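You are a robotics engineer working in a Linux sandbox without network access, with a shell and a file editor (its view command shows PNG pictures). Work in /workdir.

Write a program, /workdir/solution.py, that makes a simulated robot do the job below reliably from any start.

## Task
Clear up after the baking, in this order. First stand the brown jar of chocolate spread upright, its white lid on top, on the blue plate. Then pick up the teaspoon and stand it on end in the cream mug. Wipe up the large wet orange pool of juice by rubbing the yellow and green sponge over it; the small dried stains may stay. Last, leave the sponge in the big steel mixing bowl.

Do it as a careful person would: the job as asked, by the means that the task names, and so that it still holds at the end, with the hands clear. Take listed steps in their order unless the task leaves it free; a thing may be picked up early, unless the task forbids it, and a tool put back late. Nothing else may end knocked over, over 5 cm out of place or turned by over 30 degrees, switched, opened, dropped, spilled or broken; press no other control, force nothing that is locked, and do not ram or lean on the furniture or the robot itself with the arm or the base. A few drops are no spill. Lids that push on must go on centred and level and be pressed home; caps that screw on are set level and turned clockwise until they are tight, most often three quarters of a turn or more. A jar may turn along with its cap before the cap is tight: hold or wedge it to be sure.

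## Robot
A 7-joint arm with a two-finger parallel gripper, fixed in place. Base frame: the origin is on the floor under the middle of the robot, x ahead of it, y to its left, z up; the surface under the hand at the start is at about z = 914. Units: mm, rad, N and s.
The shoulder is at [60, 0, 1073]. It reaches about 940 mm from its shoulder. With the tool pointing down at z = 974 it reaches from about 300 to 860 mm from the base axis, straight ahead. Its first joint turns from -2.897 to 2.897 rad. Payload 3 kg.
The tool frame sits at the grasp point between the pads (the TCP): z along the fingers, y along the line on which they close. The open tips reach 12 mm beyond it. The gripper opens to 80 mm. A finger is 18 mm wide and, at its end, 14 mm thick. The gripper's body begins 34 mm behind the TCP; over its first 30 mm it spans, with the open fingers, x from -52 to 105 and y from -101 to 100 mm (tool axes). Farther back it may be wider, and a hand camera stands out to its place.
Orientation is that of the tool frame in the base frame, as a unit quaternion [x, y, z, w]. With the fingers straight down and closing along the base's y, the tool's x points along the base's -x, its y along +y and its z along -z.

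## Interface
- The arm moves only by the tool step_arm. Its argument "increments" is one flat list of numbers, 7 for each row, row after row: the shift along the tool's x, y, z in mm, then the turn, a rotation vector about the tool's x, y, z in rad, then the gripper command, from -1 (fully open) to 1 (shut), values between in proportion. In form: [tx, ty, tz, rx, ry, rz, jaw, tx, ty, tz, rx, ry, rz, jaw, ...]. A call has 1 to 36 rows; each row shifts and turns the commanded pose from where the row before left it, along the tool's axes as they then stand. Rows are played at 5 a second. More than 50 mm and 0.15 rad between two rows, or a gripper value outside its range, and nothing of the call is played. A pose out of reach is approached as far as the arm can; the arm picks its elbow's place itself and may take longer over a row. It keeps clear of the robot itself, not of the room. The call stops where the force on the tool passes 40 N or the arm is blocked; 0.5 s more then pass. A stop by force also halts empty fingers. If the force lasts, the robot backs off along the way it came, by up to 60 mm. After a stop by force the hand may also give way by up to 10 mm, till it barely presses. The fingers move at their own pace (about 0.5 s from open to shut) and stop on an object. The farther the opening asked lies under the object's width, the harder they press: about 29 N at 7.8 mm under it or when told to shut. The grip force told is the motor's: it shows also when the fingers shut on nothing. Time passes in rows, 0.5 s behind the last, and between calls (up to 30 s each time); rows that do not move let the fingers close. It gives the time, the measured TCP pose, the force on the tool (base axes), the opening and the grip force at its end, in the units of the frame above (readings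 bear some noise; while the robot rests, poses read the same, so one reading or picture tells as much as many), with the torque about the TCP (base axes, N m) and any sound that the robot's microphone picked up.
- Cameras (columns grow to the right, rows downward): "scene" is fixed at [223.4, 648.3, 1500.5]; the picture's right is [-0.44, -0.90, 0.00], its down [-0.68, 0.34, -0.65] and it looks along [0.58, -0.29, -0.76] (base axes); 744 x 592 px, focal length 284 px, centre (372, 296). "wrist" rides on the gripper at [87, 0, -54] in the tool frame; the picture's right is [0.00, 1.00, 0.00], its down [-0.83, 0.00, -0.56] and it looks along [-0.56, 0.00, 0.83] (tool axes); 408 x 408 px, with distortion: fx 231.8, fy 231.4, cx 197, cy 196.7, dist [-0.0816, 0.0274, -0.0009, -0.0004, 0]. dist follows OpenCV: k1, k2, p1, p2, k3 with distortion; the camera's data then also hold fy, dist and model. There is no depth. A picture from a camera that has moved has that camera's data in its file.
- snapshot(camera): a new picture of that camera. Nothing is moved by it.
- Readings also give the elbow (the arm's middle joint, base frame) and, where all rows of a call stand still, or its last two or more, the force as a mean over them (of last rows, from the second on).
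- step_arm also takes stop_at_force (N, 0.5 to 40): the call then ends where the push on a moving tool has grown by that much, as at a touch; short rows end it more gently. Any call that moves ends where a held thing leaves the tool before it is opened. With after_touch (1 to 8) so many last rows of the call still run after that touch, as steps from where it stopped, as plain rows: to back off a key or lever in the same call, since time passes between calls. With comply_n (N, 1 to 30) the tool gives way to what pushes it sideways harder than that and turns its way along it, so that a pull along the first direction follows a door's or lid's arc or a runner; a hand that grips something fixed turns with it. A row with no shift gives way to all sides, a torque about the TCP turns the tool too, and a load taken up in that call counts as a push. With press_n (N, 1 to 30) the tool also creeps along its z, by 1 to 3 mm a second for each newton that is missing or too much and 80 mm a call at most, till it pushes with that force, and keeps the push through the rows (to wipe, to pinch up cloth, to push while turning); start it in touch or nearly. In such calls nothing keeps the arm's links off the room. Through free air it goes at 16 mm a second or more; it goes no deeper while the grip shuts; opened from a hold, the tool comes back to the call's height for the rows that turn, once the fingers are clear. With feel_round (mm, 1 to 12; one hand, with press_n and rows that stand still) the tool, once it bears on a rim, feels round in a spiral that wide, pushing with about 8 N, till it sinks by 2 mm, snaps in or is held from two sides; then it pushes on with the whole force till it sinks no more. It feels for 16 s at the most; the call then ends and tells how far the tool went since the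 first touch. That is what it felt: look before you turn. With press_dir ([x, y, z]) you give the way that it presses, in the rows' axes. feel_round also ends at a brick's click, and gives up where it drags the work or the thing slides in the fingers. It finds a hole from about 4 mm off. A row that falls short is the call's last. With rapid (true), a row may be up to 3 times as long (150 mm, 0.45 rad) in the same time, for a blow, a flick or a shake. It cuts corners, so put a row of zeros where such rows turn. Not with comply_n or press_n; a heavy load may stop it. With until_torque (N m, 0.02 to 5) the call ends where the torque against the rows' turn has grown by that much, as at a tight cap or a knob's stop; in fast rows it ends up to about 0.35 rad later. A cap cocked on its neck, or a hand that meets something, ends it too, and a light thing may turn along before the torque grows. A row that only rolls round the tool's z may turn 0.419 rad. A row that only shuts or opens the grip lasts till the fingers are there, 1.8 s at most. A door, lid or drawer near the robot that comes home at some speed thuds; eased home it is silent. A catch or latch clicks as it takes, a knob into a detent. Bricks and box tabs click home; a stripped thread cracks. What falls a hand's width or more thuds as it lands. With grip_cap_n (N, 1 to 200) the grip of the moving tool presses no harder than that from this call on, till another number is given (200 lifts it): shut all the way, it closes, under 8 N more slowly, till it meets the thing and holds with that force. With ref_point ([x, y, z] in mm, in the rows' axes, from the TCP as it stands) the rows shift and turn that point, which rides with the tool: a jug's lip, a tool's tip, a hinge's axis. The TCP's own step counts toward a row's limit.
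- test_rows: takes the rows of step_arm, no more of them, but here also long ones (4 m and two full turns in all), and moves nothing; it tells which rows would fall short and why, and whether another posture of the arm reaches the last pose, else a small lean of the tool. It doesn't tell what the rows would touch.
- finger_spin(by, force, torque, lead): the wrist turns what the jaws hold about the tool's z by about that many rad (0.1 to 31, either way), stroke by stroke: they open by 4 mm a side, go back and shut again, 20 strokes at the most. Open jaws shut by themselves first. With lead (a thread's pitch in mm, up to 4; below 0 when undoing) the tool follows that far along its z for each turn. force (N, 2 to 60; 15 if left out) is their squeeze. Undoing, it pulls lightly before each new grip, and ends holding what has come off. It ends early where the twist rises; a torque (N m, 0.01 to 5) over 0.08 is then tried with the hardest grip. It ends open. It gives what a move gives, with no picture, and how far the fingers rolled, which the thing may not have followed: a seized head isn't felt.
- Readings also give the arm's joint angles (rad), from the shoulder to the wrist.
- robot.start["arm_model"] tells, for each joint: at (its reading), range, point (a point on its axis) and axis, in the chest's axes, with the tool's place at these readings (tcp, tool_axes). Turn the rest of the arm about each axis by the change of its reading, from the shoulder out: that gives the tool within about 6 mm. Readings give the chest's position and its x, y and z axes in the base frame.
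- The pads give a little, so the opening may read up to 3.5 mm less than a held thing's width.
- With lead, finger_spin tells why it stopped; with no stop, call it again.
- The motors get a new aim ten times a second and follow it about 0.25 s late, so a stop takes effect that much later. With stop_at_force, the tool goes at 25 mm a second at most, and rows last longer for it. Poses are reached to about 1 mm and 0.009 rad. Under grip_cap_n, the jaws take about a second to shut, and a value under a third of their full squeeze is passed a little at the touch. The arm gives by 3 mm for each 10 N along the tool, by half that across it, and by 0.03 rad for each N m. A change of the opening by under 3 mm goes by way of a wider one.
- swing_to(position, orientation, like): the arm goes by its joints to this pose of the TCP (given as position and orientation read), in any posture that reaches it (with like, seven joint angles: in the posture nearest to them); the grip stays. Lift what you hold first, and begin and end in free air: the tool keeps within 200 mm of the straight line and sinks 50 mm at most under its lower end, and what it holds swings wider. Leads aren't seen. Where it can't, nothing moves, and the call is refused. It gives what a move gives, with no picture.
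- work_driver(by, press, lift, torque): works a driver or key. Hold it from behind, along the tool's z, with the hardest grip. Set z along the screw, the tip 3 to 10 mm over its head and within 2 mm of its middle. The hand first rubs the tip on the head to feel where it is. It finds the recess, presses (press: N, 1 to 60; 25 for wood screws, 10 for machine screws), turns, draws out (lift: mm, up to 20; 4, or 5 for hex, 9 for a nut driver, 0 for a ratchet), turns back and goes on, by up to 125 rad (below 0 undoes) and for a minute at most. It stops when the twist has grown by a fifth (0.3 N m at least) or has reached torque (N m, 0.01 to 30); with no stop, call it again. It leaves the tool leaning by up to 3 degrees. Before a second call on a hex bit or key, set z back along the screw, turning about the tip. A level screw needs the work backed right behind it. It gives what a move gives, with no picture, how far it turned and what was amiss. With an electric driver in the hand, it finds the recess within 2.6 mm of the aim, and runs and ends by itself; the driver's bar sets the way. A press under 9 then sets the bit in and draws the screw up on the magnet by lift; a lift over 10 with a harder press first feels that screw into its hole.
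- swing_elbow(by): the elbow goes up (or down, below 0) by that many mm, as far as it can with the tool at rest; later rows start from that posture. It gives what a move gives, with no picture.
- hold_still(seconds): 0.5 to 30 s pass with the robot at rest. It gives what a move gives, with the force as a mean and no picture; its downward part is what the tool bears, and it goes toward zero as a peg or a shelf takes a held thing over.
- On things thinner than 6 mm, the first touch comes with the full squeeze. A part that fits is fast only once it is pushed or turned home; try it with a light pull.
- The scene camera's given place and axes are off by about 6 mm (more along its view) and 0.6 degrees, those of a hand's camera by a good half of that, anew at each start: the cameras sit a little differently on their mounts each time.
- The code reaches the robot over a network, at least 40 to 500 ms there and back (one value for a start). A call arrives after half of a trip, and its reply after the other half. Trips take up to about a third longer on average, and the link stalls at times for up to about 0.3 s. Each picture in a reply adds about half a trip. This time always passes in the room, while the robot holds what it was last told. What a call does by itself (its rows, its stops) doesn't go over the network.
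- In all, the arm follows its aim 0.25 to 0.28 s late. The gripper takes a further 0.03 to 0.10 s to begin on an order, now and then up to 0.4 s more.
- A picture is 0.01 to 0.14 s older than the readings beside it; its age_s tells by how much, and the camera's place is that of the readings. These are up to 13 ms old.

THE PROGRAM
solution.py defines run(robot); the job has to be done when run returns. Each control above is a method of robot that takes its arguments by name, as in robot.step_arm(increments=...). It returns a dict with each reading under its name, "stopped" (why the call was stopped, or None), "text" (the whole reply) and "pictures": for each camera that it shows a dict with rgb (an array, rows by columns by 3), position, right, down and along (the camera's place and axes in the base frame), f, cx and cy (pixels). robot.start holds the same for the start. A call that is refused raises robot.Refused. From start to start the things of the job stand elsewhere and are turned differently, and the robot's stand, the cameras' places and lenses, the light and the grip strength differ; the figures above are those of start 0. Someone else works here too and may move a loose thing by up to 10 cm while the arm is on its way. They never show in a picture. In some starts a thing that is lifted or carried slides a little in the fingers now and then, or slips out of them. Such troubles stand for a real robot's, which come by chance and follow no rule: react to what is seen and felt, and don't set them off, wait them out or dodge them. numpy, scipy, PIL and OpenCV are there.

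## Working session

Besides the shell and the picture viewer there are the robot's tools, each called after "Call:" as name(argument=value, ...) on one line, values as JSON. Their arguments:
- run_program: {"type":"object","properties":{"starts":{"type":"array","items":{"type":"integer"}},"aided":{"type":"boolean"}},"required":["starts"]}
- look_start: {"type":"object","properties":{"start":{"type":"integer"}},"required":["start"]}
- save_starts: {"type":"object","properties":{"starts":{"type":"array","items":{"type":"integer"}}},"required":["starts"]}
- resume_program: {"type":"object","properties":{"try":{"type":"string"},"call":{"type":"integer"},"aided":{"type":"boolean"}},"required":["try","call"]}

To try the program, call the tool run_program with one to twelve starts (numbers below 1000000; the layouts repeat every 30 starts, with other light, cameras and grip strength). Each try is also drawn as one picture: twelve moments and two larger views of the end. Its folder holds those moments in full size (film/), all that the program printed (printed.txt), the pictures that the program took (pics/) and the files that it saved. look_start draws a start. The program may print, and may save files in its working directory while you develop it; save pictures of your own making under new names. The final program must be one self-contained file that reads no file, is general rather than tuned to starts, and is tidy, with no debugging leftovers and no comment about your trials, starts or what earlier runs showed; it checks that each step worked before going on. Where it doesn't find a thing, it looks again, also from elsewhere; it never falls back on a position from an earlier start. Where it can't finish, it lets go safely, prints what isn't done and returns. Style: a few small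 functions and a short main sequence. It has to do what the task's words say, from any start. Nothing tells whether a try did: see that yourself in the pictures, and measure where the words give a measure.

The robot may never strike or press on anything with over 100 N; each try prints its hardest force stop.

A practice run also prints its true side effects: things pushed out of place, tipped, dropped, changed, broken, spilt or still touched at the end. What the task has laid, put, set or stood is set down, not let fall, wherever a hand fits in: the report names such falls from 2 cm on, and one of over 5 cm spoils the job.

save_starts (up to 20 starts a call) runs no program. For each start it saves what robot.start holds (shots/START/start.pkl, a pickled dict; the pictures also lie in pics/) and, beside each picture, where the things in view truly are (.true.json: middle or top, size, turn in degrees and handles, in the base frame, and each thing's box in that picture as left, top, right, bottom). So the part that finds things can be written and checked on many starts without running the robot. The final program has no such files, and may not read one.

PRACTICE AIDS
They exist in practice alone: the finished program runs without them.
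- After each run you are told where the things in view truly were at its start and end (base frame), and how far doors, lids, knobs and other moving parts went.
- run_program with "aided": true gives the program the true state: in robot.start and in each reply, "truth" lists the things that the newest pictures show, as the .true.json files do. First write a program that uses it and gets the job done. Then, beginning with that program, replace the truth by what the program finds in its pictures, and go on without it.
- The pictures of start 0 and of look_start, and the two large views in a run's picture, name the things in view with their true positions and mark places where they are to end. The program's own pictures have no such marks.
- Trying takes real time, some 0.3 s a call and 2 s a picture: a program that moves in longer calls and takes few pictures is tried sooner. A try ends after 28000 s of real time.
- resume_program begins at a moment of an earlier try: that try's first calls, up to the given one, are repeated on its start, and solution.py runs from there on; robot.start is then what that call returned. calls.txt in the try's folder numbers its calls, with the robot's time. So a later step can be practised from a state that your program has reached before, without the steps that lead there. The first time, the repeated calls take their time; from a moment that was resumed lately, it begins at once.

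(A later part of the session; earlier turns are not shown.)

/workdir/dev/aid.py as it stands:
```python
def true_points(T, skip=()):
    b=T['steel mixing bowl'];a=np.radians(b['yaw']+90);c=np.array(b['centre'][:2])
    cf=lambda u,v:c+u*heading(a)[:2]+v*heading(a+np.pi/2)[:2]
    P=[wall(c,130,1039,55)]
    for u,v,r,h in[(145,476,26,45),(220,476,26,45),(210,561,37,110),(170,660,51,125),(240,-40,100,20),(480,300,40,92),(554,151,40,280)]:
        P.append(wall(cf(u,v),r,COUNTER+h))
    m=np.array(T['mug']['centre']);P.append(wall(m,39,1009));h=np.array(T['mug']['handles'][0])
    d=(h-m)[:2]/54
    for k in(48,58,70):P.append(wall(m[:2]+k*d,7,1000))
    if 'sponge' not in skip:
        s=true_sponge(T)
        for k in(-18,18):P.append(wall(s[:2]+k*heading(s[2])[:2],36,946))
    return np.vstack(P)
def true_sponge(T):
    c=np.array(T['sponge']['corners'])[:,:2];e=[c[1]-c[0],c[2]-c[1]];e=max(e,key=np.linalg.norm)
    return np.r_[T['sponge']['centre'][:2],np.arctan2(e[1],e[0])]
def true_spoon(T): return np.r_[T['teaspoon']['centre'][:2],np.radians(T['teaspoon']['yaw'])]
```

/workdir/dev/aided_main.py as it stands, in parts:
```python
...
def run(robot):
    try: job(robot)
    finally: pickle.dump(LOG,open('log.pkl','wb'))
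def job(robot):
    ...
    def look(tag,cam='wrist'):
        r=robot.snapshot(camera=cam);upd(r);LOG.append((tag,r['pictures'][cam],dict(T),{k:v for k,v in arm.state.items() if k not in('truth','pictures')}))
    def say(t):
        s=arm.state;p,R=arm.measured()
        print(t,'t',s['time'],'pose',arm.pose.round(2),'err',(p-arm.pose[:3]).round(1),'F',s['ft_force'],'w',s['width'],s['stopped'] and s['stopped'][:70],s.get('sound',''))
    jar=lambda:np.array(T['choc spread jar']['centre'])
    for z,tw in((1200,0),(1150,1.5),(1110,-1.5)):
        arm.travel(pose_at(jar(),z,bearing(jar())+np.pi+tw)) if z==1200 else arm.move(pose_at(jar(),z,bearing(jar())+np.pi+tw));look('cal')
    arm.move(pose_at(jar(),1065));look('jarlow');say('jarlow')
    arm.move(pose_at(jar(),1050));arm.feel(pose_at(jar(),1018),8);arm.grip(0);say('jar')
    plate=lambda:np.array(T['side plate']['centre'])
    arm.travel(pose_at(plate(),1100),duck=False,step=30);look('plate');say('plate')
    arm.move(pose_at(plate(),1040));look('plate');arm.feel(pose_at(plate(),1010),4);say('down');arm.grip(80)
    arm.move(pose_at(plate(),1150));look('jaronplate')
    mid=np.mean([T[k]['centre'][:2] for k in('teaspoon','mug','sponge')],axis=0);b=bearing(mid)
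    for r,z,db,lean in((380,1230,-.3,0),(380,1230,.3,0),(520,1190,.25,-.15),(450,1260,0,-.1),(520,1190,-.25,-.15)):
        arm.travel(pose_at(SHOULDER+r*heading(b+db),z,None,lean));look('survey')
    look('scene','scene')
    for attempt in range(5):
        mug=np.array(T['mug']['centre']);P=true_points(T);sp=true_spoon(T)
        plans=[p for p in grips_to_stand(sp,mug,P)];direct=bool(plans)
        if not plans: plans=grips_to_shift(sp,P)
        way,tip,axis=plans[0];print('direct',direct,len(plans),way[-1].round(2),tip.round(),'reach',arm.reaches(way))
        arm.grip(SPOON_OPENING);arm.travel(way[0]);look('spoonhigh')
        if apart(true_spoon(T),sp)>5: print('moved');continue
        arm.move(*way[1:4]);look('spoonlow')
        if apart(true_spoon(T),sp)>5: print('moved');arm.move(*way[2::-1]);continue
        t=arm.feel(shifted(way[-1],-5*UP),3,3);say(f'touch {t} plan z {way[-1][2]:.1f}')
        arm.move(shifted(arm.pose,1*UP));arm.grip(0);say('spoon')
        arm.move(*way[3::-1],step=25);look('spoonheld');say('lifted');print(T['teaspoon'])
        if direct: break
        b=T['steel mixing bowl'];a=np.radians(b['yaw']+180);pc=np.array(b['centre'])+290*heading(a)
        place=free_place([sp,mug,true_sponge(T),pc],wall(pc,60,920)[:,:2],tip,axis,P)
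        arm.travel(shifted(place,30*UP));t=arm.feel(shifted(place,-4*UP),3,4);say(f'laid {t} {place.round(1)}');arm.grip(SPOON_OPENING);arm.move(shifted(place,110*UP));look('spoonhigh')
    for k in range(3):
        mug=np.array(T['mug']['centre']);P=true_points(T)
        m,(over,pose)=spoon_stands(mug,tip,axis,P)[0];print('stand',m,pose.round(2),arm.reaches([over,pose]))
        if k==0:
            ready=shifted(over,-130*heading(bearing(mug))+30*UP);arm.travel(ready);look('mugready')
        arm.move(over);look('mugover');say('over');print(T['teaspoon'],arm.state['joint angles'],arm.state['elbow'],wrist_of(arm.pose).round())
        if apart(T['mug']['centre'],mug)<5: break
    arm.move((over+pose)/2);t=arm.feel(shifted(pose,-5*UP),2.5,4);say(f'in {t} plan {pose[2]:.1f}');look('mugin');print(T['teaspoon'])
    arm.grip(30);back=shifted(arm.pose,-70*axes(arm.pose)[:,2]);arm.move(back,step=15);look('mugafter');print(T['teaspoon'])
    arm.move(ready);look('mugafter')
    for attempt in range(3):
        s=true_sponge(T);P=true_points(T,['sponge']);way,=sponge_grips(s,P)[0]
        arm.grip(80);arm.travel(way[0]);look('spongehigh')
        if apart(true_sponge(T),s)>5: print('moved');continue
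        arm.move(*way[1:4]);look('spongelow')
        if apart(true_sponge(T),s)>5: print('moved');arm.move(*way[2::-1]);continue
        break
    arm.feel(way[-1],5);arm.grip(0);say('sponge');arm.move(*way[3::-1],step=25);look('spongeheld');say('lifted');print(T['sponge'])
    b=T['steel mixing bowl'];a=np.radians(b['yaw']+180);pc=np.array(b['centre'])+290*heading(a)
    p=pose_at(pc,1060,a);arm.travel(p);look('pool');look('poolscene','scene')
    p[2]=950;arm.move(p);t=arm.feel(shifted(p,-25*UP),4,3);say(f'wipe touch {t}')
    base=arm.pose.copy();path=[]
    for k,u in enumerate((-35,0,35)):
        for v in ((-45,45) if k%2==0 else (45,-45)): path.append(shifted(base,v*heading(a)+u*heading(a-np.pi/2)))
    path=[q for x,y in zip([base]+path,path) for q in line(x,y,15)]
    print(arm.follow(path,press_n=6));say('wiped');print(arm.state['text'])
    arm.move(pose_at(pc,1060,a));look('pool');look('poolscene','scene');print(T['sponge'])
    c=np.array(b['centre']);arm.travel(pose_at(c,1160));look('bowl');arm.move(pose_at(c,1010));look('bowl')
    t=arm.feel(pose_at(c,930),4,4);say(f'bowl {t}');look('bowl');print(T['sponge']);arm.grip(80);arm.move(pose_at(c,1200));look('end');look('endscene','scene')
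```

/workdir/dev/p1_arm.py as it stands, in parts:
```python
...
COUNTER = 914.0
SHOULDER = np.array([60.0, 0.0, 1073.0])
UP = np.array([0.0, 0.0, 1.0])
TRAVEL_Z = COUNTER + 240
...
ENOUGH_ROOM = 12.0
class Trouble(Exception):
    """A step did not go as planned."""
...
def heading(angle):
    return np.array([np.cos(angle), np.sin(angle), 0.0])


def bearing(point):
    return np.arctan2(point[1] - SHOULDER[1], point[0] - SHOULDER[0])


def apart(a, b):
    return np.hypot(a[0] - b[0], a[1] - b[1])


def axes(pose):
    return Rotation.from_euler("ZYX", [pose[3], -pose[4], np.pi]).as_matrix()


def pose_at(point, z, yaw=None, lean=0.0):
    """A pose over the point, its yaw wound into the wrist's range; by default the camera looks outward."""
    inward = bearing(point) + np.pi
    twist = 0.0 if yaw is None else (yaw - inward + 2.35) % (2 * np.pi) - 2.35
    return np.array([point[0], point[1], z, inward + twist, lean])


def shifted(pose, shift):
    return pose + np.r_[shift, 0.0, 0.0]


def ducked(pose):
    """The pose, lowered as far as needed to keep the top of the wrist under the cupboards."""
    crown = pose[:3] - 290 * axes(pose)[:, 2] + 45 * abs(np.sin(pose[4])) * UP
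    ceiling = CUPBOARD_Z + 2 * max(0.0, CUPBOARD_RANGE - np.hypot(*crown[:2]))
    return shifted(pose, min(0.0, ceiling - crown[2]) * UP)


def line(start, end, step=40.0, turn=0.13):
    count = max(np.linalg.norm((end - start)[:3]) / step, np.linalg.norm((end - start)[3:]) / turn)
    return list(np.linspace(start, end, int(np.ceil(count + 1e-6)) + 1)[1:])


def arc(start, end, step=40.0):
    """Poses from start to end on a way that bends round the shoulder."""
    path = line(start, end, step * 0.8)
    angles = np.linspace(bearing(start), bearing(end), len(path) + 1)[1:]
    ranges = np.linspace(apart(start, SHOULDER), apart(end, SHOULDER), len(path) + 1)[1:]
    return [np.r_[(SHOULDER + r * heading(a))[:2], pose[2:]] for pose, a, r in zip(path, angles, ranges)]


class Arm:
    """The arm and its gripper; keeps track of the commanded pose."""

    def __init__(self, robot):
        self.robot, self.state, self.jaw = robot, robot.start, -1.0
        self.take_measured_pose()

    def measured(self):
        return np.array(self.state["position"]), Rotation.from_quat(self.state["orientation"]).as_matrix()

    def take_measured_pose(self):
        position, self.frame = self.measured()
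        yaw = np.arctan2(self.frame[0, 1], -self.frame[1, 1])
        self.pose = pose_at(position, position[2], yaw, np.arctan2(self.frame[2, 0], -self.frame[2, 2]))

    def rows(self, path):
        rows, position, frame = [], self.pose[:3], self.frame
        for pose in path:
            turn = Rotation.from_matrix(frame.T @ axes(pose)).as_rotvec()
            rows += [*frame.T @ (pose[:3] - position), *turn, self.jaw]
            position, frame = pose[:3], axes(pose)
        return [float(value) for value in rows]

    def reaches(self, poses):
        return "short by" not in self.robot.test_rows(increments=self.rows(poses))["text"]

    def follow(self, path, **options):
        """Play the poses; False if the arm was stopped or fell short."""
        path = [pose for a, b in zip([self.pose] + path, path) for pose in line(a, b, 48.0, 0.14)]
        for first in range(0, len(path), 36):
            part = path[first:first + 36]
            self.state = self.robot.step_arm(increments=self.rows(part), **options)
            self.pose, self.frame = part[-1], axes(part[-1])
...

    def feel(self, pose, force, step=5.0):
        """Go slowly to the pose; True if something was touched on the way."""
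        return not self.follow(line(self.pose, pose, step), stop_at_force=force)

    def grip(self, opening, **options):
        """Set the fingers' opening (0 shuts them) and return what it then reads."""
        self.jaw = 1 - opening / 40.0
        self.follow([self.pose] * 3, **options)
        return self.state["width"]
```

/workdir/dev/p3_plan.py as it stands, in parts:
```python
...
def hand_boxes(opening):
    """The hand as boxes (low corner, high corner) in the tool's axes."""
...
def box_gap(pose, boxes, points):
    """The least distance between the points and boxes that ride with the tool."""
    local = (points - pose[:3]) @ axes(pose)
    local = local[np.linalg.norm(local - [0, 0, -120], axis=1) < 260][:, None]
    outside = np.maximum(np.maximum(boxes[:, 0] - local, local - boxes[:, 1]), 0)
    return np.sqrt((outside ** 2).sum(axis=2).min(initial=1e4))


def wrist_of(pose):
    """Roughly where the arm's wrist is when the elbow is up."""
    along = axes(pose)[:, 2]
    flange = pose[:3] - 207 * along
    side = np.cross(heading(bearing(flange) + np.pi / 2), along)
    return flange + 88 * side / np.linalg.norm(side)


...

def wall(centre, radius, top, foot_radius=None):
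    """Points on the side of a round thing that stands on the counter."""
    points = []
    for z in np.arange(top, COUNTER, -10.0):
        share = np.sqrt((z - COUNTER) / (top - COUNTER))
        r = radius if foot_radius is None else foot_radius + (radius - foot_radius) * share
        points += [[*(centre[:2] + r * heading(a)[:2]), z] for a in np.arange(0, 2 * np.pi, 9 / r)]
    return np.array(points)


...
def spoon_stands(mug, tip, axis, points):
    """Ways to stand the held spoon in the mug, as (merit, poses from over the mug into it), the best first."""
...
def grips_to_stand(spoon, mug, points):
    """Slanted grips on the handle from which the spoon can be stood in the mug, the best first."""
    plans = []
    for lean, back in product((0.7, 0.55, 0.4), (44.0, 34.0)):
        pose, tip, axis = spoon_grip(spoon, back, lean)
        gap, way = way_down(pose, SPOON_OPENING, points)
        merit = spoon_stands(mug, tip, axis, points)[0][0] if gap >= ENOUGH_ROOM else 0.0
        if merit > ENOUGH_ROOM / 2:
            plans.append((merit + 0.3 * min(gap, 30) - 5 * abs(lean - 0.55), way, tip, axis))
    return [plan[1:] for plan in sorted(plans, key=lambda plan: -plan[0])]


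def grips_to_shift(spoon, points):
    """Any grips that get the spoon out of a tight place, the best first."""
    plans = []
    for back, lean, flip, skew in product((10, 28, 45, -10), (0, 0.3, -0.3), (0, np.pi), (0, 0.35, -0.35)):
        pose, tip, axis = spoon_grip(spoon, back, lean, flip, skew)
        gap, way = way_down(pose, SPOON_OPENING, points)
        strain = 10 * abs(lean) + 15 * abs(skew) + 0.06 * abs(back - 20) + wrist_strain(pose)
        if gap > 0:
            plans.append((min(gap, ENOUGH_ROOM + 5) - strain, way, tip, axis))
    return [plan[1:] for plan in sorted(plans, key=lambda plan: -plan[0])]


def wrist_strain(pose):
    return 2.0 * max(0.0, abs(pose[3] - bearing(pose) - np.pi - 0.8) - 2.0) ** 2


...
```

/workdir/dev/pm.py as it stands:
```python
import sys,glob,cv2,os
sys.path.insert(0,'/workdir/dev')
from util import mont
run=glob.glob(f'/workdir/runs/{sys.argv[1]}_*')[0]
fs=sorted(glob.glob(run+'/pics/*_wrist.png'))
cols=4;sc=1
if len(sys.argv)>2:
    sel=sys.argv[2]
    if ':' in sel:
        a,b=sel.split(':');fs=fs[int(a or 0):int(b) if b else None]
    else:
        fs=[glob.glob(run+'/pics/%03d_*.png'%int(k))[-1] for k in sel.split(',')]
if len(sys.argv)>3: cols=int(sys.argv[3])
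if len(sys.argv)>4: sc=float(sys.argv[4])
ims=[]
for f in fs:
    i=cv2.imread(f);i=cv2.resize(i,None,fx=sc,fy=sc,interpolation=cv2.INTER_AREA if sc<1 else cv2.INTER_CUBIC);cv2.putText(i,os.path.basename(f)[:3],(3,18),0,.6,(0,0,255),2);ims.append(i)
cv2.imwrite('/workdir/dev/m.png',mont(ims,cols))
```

```bash
cd /workdir/dev
python3 - <<'E'
s=open('p1_arm.py').read()
s=s[:s.index('def arc(')]+'''def arc(start, end, step=40.0):
    """Poses from start to end on a way that bends round the shoulder."""
    path = line(start, end, step * 0.8)
    angles = np.linspace(bearing(start), bearing(end), len(path) + 1)[1:]
    ranges = np.linspace(apart(start, SHOULDER), apart(end, SHOULDER), len(path) + 1)[1:]
    return [np.r_[(SHOULDER + r * heading(a))[:2], pose[2:]] for pose, a, r in zip(path, angles, ranges)]


def twist_of(pose):
    return pose[3] - bearing(pose) - np.pi


def way_home(pose):
    """Poses that lead up from the pose and in to the free air near the base."""
    def drawn_in(reach, z, lean):
        return np.r_[(SHOULDER + min(reach, apart(pose, SHOULDER)) * heading(bearing(pose)))[:2], z, pose[3], lean]
    height = max(pose[2], TRAVEL_Z)
    return [drawn_in(2000, height, pose[4]), drawn_in(580, height, pose[4]), drawn_in(430, COUNTER + 310, 0.0)]


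class Arm:
    """The arm and its gripper; keeps track of the commanded pose."""

    def __init__(self, robot):
        self.robot, self.state, self.jaw = robot, robot.start, -1.0
        self.take_measured_pose()

    def measured(self):
        return np.array(self.state["position"]), Rotation.from_quat(self.state["orientation"]).as_matrix()

    def take_measured_pose(self):
        self.position, self.frame = self.measured()
        yaw, lean = np.arctan2(self.frame[0, 1], -self.frame[1, 1]), np.arctan2(self.frame[2, 0], -self.frame[2, 2])
        self.pose = pose_at(self.position, self.position[2], yaw, lean)

    def arrive(self, state, pose):
        """Take in the reply to a move; False if the arm was stopped or fell short."""
        self.state = state
        position, frame = self.measured()
        miss, turn = position - pose[:3], Rotation.from_matrix(axes(pose).T @ frame).as_rotvec()
        if state["stopped"] or np.linalg.norm(miss) > 4 or np.linalg.norm(turn) > 0.03:
            self.take_measured_pose()
        else:
            self.pose, self.position = pose, pose[:3] + 0.6 * miss
            self.frame = axes(pose) @ Rotation.from_rotvec(0.3 * turn).as_matrix()
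        return not state["stopped"] and "short by" not in state["text"]

    def rows(self, path):
        rows, position, frame = [], self.position, self.frame
        for pose in path:
            turn = Rotation.from_matrix(frame.T @ axes(pose)).as_rotvec()
            rows += [*frame.T @ (pose[:3] - position), *turn, self.jaw]
            position, frame = pose[:3], axes(pose)
        return [float(value) for value in rows]

    def reaches(self, poses):
        return "short by" not in self.robot.test_rows(increments=self.rows(poses))["text"]

    def follow(self, path, **options):
        """Play the poses; False if the arm was stopped or fell short."""
        path = [pose for a, b in zip([self.pose] + path, path) for pose in line(a, b, 46.0, 0.135)]
        for first in range(0, len(path), 36):
            part = path[first:first + 36]
            if not self.arrive(self.robot.step_arm(increments=self.rows(part), **options), part[-1]):
                return False
        return True

    def move(self, *poses, step=40.0, duck=False):
        path = [pose for a, b in zip((self.pose,) + poses, poses) for pose in line(a, b, step)]
        if not self.follow([ducked(pose) for pose in path] if duck else path):
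            raise Trouble(f"the arm stopped on its way ({self.state['stopped'] or 'out of reach'})")

    def swing(self, pose):
        """Go to a pose near the base by the joints, ending with the elbow up."""
        like = [float(bearing(pose)), -0.45, 0.0, 2.1, 0.0, 1.45, float(-twist_of(pose))]
        state = self.robot.swing_to(position=pose[:3].tolist(), like=like,
                                    orientation=Rotation.from_matrix(axes(pose)).as_quat().tolist())
        if not self.arrive(state, pose):
            raise Trouble(f"the arm stopped in a swing ({state['stopped']})")

    def travel(self, pose):
        """Go to the pose by way of the free air near the base."""
        leave, come = way_home(self.pose), way_home(pose)[::-1]
        if abs(twist_of(pose) - twist_of(self.pose)) > 0.9 or abs(self.state["joint angles"][2]) > 0.7:
            self.move(*leave, duck=True)
            self.swing(come[0])
            self.move(*come[1:], pose, duck=True)
        else:
            self.move(*leave[:2], *arc(leave[1], come[1]), come[2], pose, duck=True)

'''+s[s.index('    def feel'):]
s=s.replace("int(np.ceil(count + 1e-6)) + 1","max(1, int(np.ceil(count - 1e-6))) + 1")
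open('p1_arm.py','w').write(s)
s=open('p3_plan.py').read()
a=s.index('def wrist_of');b=s.index('def wall')
s=s[:a]+'''def forearm(pose):
    """Roughly where the elbow and the wrist are, with the elbow up; None if the arm can't take the pose."""
    along = axes(pose)[:, 2]
    flange = pose[:3] - 207 * along
    across = heading(bearing(flange) + np.pi / 2)
    side = np.cross(across, along)
    wrist = flange + 88 * side / np.linalg.norm(side)
    span = np.linalg.norm(wrist - SHOULDER)
    if not 250 < span < 712:
        return None
    out = (wrist - SHOULDER) / span
    ahead = (span ** 2 + 327 ** 2 - 393 ** 2) / (2 * span)
    elbow = SHOULDER + ahead * out + np.sqrt(327 ** 2 - ahead ** 2) * np.cross(out, across)
    bend = np.arctan2(np.cross(wrist - elbow, along) @ across, (wrist - elbow) @ along) - 0.21
    return (elbow, wrist) if bend > -0.48 else None


def room(poses, opening, points):
    """How much room the hand and the forearm have at these poses; below zero if one is out of reach."""
    least = 100.0
    for pose in poses:
        joints = forearm(pose)
        if joints is None:
            return -50.0
        elbow, wrist = joints
        bone = elbow - wrist
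        share = np.clip((points - wrist) @ bone / (bone @ bone), 0, 1)
        beside = np.linalg.norm(points - wrist - share[:, None] * bone, axis=1).min() - 70
        least = min(least, beside, box_gap(pose, hand_boxes(opening), points))
    return least


'''+s[b:]
s=s.replace("return 2.0 * max(0.0, abs(pose[3] - bearing(pose) - np.pi - 0.8) - 2.0) ** 2",'"""A cost that grows as the last joint nears its stops."""\n    return 25 * max(0.0, abs(twist_of(pose) - 0.8) - 2.2) ** 2')
s=s.replace("if gap >= ENOUGH_ROOM else 0.0","- wrist_strain(pose) if gap >= ENOUGH_ROOM else 0.0")
s+='''
def wiping_yaw(spots, points):
    """The hand's yaw that leaves it most room while it rubs over the spots."""
    def merit(twist):
        yaw = bearing(spots.mean(axis=0)) + np.pi + twist
        poses = [pose_at(spot, z, yaw) for spot in spots for z in (COUNTER + 20, COUNTER + 90)]
        return min(room(poses, 40, points), 30) - 2 * abs(twist - 0.5), yaw
    return max(map(merit, np.arange(-1.25, 2.8, 0.25)))[1]

'''
open('p3_plan.py','w').write(s)
s=open('aided_main.py').read()
s=s.replace("arm.travel(pose_at(plate(),1100),duck=False,step=30)","arm.move(pose_at(jar(),1160),pose_at(plate(),1160),pose_at(plate(),1100),step=30)")
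s=s.replace(",wrist_of(arm.pose).round())",")").replace("arm.pose.round(2),","arm.pose.round(2).tolist(),'q',s['joint angles'],").replace("'w',s['width'],","'w',s['width'],s['grasp_force'],").replace("[:70]","[:25]")
s=s.replace("arm.feel(way[-1],5);arm.grip(0)","arm.feel(way[-1],5);arm.grip(36)")
s=s.replace("p=pose_at(pc,1060,a);","y=wiping_yaw(np.array([pc+50*heading(k) for k in np.arange(6)]),P);p=pose_at(pc,1060,y);").replace("arm.move(pose_at(pc,1060,a))","arm.move(pose_at(pc,1060,y))").replace(";print(arm.state['text'])","")
s=s.replace("print(T['teaspoon'])","print(*list(T['teaspoon'].values())[1:6])").replace("print(T['teaspoon'],arm.state['joint angles'],arm.state['elbow'])","").replace("print(T['sponge'])","print(T['sponge']['centre'],T['sponge']['top_z'])")
s=s.replace("LOG=[]","LOG=[];np.set_printoptions(suppress=True)")
open('aided_main.py','w').write(s)
E
cat p1_arm.py p3_plan.py aid.py > tmp_plan.py; cat tmp_plan.py aided_main.py > ../solution.py; python3 -m py_compile ../solution.py
```

```text
(no output)
```

Call:
run_program(starts=[1], aided=true)

```text
start 1: the program ran to its end; ended at 161 s after 119 calls; force stops 0; side effects: none; picture: runs/005_start1/film.png
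truly, at the start (base frame, mm): choc spread jar middle [488.0, 177.0, 973.0], turned -45.0 degrees; side plate middle [718.0, -65.0, 924.0], turned -52.0 degrees; teaspoon middle [422.0, 390.0, 921.0], turned -163.0 degrees; mug middle [548.0, 544.0, 961.0], turned 111.0 degrees; sponge middle [378.0, 567.0, 930.0]; steel mixing bowl middle [488.0, 177.0, 976.0], turned -45.0 degrees
truly, at the end (base frame, mm): choc spread jar middle [718.0, -64.0, 975.0], turned -73.0 degrees; side plate middle [718.0, -65.0, 924.0], turned -52.0 degrees; teaspoon middle [567.0, 580.0, 971.0], turned 38.0 degrees; mug middle [548.0, 544.0, 961.0], turned 111.0 degrees; sponge middle [490.0, 179.0, 934.0]; steel mixing bowl middle [488.0, 177.0, 976.0], turned -45.0 degrees; side plate middle [686.0, 318.0, 924.0], turned -45.0 degrees; lid middle [718.0, -64.0, 1024.0], turned -73.0 degrees
truly, parts that move: utensil drawer slides from 0 (shut) to 380 (open) mm: 0 at the start, 0 to 0 on the way, 0 at the end; degreaser trigger turns from 0 (shut) to 22 (open) degrees: -0 at the start, -0 to -0 on the way, -0 at the end
 err [-1.   0.6  0.1] F [0.6, -0.3, 0.2] w 2.4 19.8 None 
[514.0, 404.0, 1035.0] [140.0, 29.0, 14.0] -152.0 88 [1015.0, 1055.0]
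laid True [415.3 409.6 927.    5.6  -0. ] t 83.5 pose [415.5, 410.2, 926.8, 5.58, 0.0] q [0.77, 0.187, 0.087, 2.236, -0.024, 0.719, -1.566] err [0. 0. 0.] F [-0.2, -0.4, 0.4] w 2.4 20.7 stopped in row 9: the for 
direct True 3 [387.14 427.6  929.56   5.34   0.4 ] [102.  -0.  52.] reach True
touch True plan z 929.6 t 94.5 pose [387.4, 429.4, 928.9, 5.34, 0.4] q [0.798, 0.26, 0.229, 2.112, -0.506, 1.005, -0.853] err [0. 0. 0.] F [-0.4, 0.4, 0.2] w 36.1 0.0 stopped in row 10: the fo 
spoon t 96.5 pose [387.4, 429.4, 929.9, 5.34, 0.4] q [0.799, 0.255, 0.229, 2.115, -0.513, 1.004, -0.845] err [-0.2  0.  -0.3] F [0.0, 0.6, -0.1] w 7.9 20.0 None 
lifted t 98.2 pose [387.14, 427.6, 1039.56, 5.34, 0.4] q [0.784, 0.091, 0.257, 2.032, -0.415, 1.218, -0.974] err [-0.  -0.5  1.5] F [0.3, -0.4, -0.7] w 7.7 20.9 None 
[411.0, 395.0, 1007.0] [140.0, 29.0, 14.0] -54.0 31 [964.0, 1050.0]
stand 10.8 [ 549.72  545.92 1035.      3.98   -1.02] True
over t 107.1 pose [553.73, 550.38, 1148.0, 3.98, -1.02] q [0.859, 0.279, -0.012, 1.965, 0.042, -0.124, -0.035] err [ 0.3  1.3 -1.3] F [-1.0, 0.0, 0.3] w 7.7 19.6 None 
in False plan 1035.0 t 111.9 pose [549.72, 545.92, 1030.0, 3.98, -1.02] q [0.822, 0.459, 0.024, 2.039, 0.028, -0.379, -0.031] err [ 0.5 -0.8  0. ] F [0.4, 1.6, 0.7] w 7.7 20.0 None 
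[577.0, 576.0, 992.0] [140.0, 29.0, 14.0] 49.0 130 [934.0, 1051.0]
[567.0, 580.0, 971.0] [140.0, 29.0, 14.0] 38.0 117 [908.0, 1035.0]
sponge t 126.0 pose [378.0, 567.0, 936.0, 4.25, 0.0] q [1.096, 0.452, -0.04, 1.803, 0.023, 0.888, -0.065] err [-0.1 -0.1  0. ] F [0.0, -1.0, 0.6] w 39.2 8.1 None 
lifted t 127.7 pose [378.0, 567.0, 1046.0, 4.25, 0.0] q [1.082, 0.328, -0.026, 1.695, 0.01, 1.119, -0.056] err [-0.4 -0.9 -1.3] F [-0.1, 0.7, -1.3] w 39.2 7.2 None 
[378.0, 567.0, 1039.0] 1055.0
wipe touch True t 138.6 pose [283.3, 381.7, 934.4, 2.94, -0.0] q [1.0, -0.087, 0.042, 2.571, 0.003, 0.66, 1.243] err [0. 0. 0.] F [-0.5, -0.4, 1.8] w 39.4 7.4 stopped in row 8: the for 
True
wiped t 144.8 pose [276.23, 438.27, 934.4, 2.94, -0.0] q [0.988, 0.038, 0.122, 2.428, -0.003, 0.67, 1.316] err [ 0.8 -1.1 -3.3] F [2.5, -0.7, 4.9] w 39.4 8.2 None 
[283.0, 382.0, 1048.0] 1065.0
bowl True t 158.0 pose [489.0, 177.8, 937.6, 3.53, 0.0] q [0.37, -0.035, 0.024, 2.496, 0.0, 0.682, 0.0] err [0. 0. 0.] F [-0.3, 0.1, 1.8] w 39.3 8.1 stopped in row 20: the fo 
[490.0, 179.0, 934.0] 951.0
```

```bash
cd /workdir; head -14 runs/005_start1/printed.txt | cut -c1-230; python3 dev/pm.py 005 13: 5 0.8
```

```text
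jarlow t 17.2 pose [488.0, 177.0, 1065.0, 3.53, 0.0] q [0.33, -0.244, 0.059, 2.36, 0.017, 1.025, -0.016] err [-0.1 -0.1 -0.9] F [0.1, -0.1, 0.6] w 79.9 0.1 None 
jar t 22.0 pose [488.0, 177.0, 1018.0, 3.53, 0.0] q [0.328, -0.187, 0.065, 2.431, 0.016, 0.897, -0.012] err [-0.8 -0.2 -1. ] F [-0.1, -0.7, -2.8] w 73.2 20.1 None 
plate t 27.1 pose [718.0, -65.0, 1100.0, 3.04, 0.0] q [0.087, 0.351, -0.222, 1.527, 0.08, 1.276, -0.047] err [1.7 0.  0.7] F [0.5, -0.3, -6.6] w 73.2 19.9 None 
down t 30.0 pose [717.9, -64.4, 1019.2, 3.04, 0.0] q [0.084, 0.394, -0.209, 1.672, 0.091, 1.087, -0.056] err [0. 0. 0.] F [-0.3, -0.1, -4.7] w 73.2 20.1 stopped in row 6: the for 
direct False 8 [465.03 403.16 929.12   3.79   0.3 ] [107.  -0.  42.] reach True
moved
direct False 16 [521.8  412.91 927.     3.81   0.  ] [115.  -0.   6.] reach True
moved
direct False 10 [525.51 408.09 927.     3.81   0.  ] [80. -0.  6.] reach True
touch True plan z 927.0 t 68.6 pose [525.7, 408.1, 926.2, 3.81, -0.0] q [0.475, 0.394, 0.26, 1.939, -0.133, 0.826, 0.138] err [0. 0. 0.] F [-0.7, -0.3, -0.4] w 35.8 0.1 stopped in row 10: the fo 
spoon t 70.7 pose [525.7, 408.1, 927.2, 3.81, -0.0] q [0.475, 0.391, 0.26, 1.943, -0.131, 0.826, 0.138] err [-0.7 -0.6  0.1] F [0.5, 0.1, -1.4] w 2.4 19.7 None 
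lifted t 72.5 pose [525.51, 408.09, 1037.0, 3.81, 0.0] q [0.464, 0.25, 0.281, 1.841, -0.086, 1.063, 0.119] err [-1.   0.6  0.1] F [0.6, -0.3, 0.2] w 2.4 19.8 None 
[514.0, 404.0, 1035.0] [140.0, 29.0, 14.0] -152.0 88 [1015.0, 1055.0]
laid True [415.3 409.6 927.    5.6  -0. ] t 83.5 pose [415.5, 410.2, 926.8, 5.58, 0.0] q [0.77, 0.187, 0.087, 2.236, -0.024, 0.719, -1.566] err [0. 0. 0.] F [-0.2, -0.4, 0.4] w 2.4 20.7 stopped in row 9: the for 
```

View /workdir/dev/m.png

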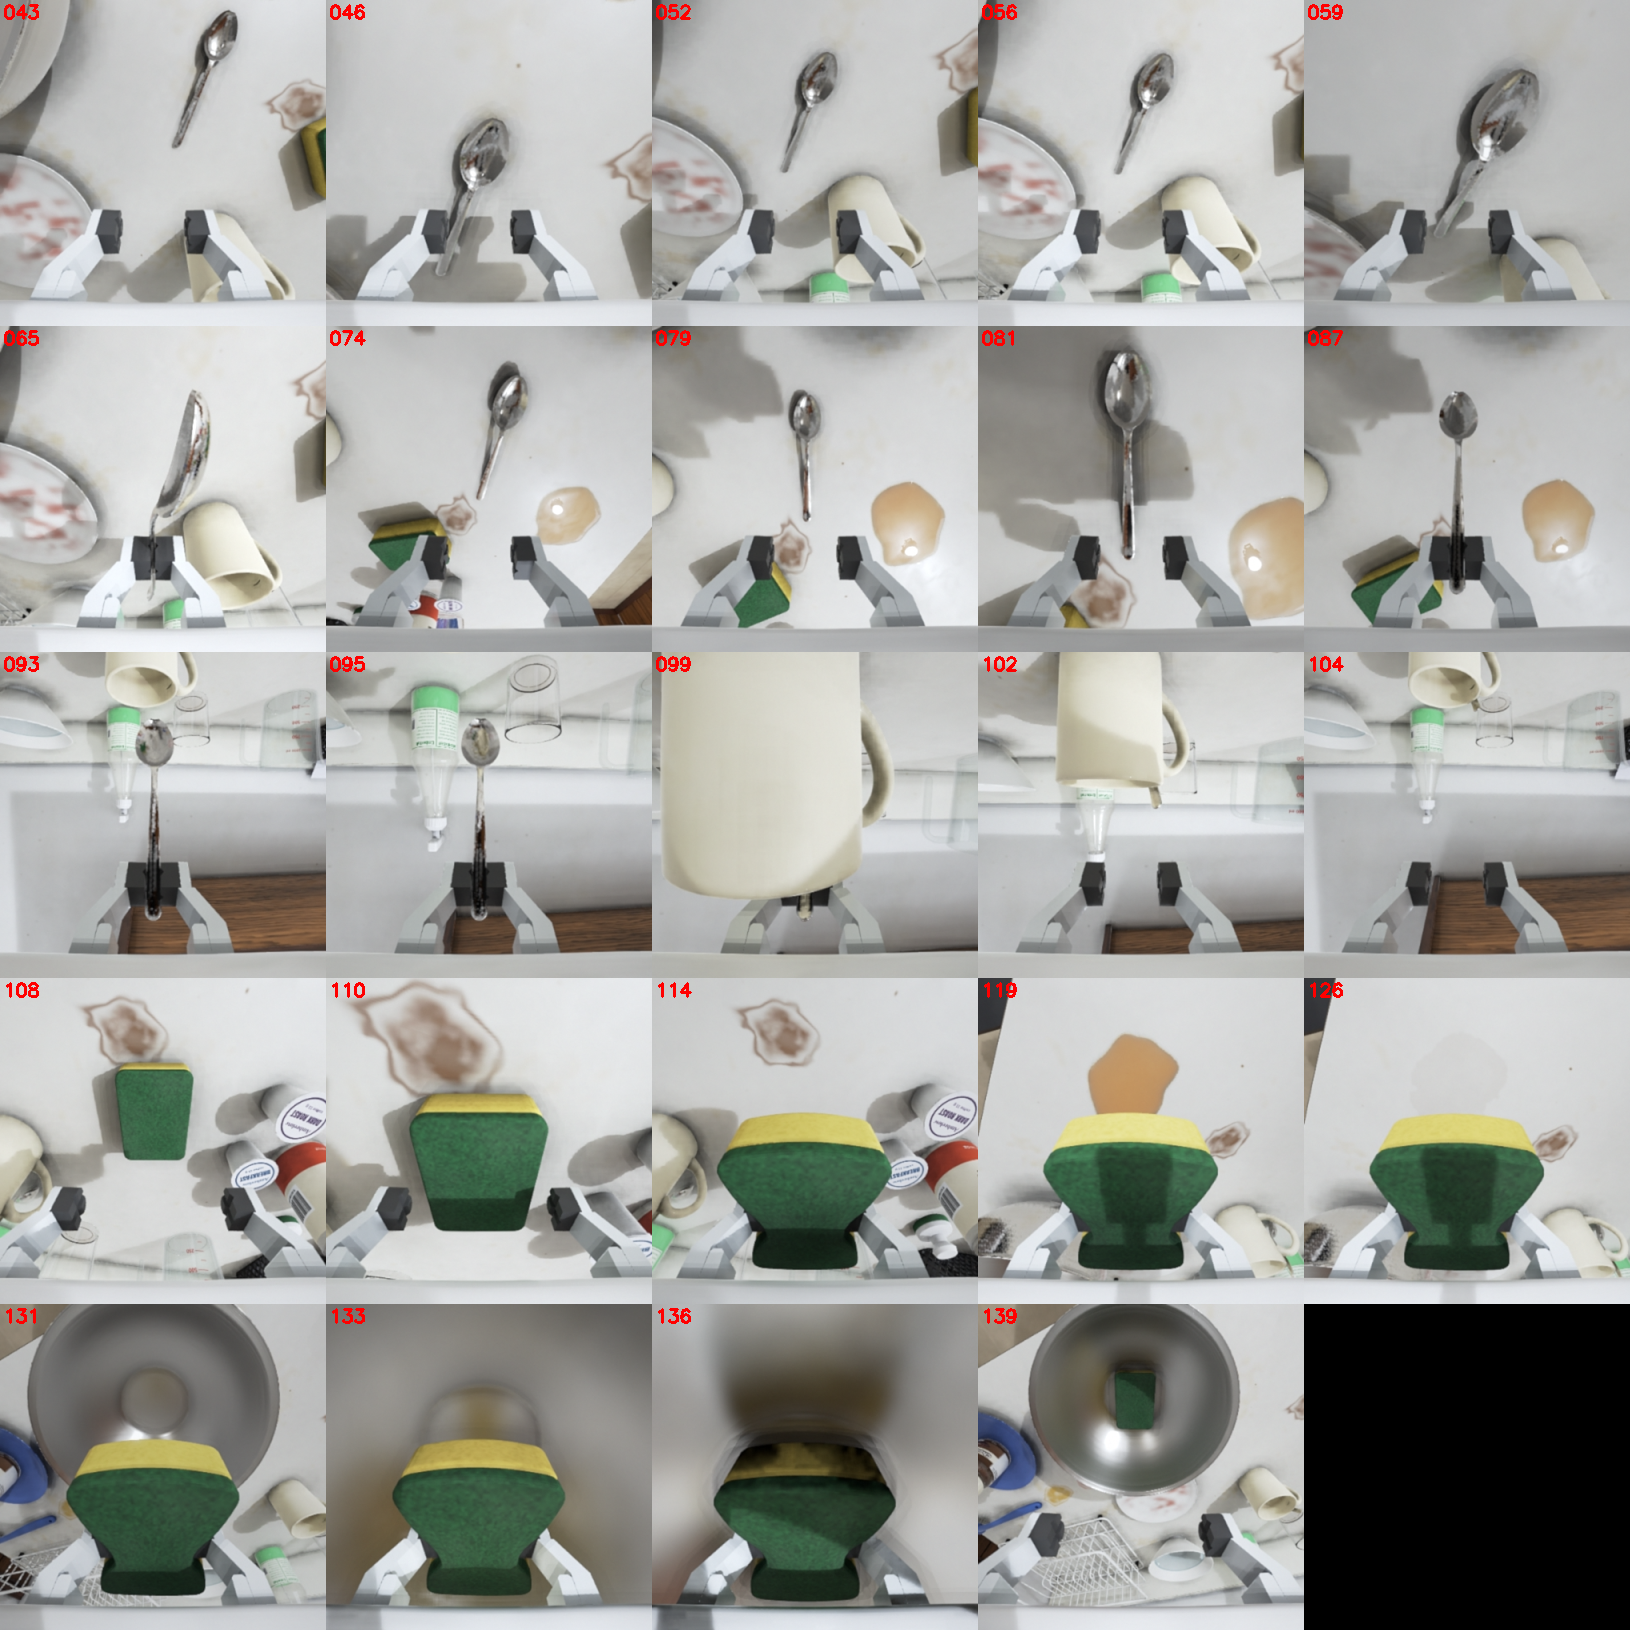

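```bash
cd /workdir/dev
python3 - <<'E'
s=open('p3_plan.py').read()
s=s.replace("product((10, 28, 45, -10)","product((28, 45, 15, 0)").replace("0.06 * abs(back - 20)","0.25 * max(0, 28 - back)")
open('p3_plan.py','w').write(s)
s=open('aided_main.py').read()
s=s.replace("    try: job(robot)\n    finally:","    import contextlib,traceback\n    try:\n        with open('out.txt','w') as f,contextlib.redirect_stdout(f): job(robot)\n    except Exception as e: print('ERR',repr(e),traceback.extract_tb(e.__traceback__)[1].lineno)\n    finally:")
s=s.replace("((380,1230,-.3,0),(380,1230,.3,0),(520,1190,.25,-.15),(450,1260,0,-.1),(520,1190,-.25,-.15))","((380,1240,-.22,-.05),(520,1230,-.18,-.1),(450,1270,0,-.1),(520,1230,.18,-.1),(380,1240,.22,-.05))")
s=s.replace("arm.travel(pose_at(SHOULDER+r*heading(b+db),z,None,lean));look('survey')","(arm.travel if db==-.22 else arm.move)(pose_at(SHOULDER+r*heading(b+db),z,None,lean));look('survey')")
s=s.replace("    def say(t):","""    def held():
        p,R=arm.measured();t=T['teaspoon'];c=np.array(t['centre']);ax=c-t['handles'][0];ax/=np.linalg.norm(ax)
        if abs(ax[2])<.9:
            z=-np.sin(np.radians(min(t['tilt'],180-t['tilt'])));ax[:2]*=np.sqrt(1-z*z)/np.linalg.norm(ax[:2]);ax[2]=z
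        a=R.T@ax;tp=R.T@(c+70*ax-p);print('held',tp.round(),'angle %.2f'%np.arctan2(a[2],a[0]),t['tilt'],arm.state['width']);return tp*[1,0,1],a
    def say(t):""")
s=s.replace("        if direct: break\n","        if direct: tip,axis=held();break\n")
s=s.replace("look('mugready')","look('mugready');tip,axis=held();m,(over,pose)=spoon_stands(mug,tip,axis,P)[0]")
s=s.replace("look('mugover');","look('mugover');held();")
s=s.replace("arm.move((over+pose)/2);","arm.move((over+pose)/2);look('mughalf');")
s=s.replace("    arm.move(ready);look('mugafter')\n","    mug=np.array(T['mug']['centre']);arm.move(shifted(arm.pose,90*UP),pose_at(mug-90*heading(bearing(mug)),1140,None,-.4),duck=True);look('muginto')\n")
s=s.replace("        b=T['steel mixing bowl'];a=np.radians(b['yaw']+180);pc=np.array(b['centre'])+290*heading(a)\n        place","        b=T['steel mixing bowl'];a=np.radians(b['yaw']+180);pc=np.array(b['centre'])+290*heading(a);held()\n        place")
s=s.replace("arm.move(pose_at(jar(),1065));look('jarlow');say('jarlow')","arm.move(pose_at(jar(),1065));look('jarlow');say('jarlow');arm.move(pose_at(jar(),1065))")
open('aided_main.py','w').write(s)
E
cat p1_arm.py p3_plan.py aid.py > tmp_plan.py; cat tmp_plan.py aided_main.py > ../solution.py; python3 -m py_compile ../solution.py
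```

```text
(no output)
```

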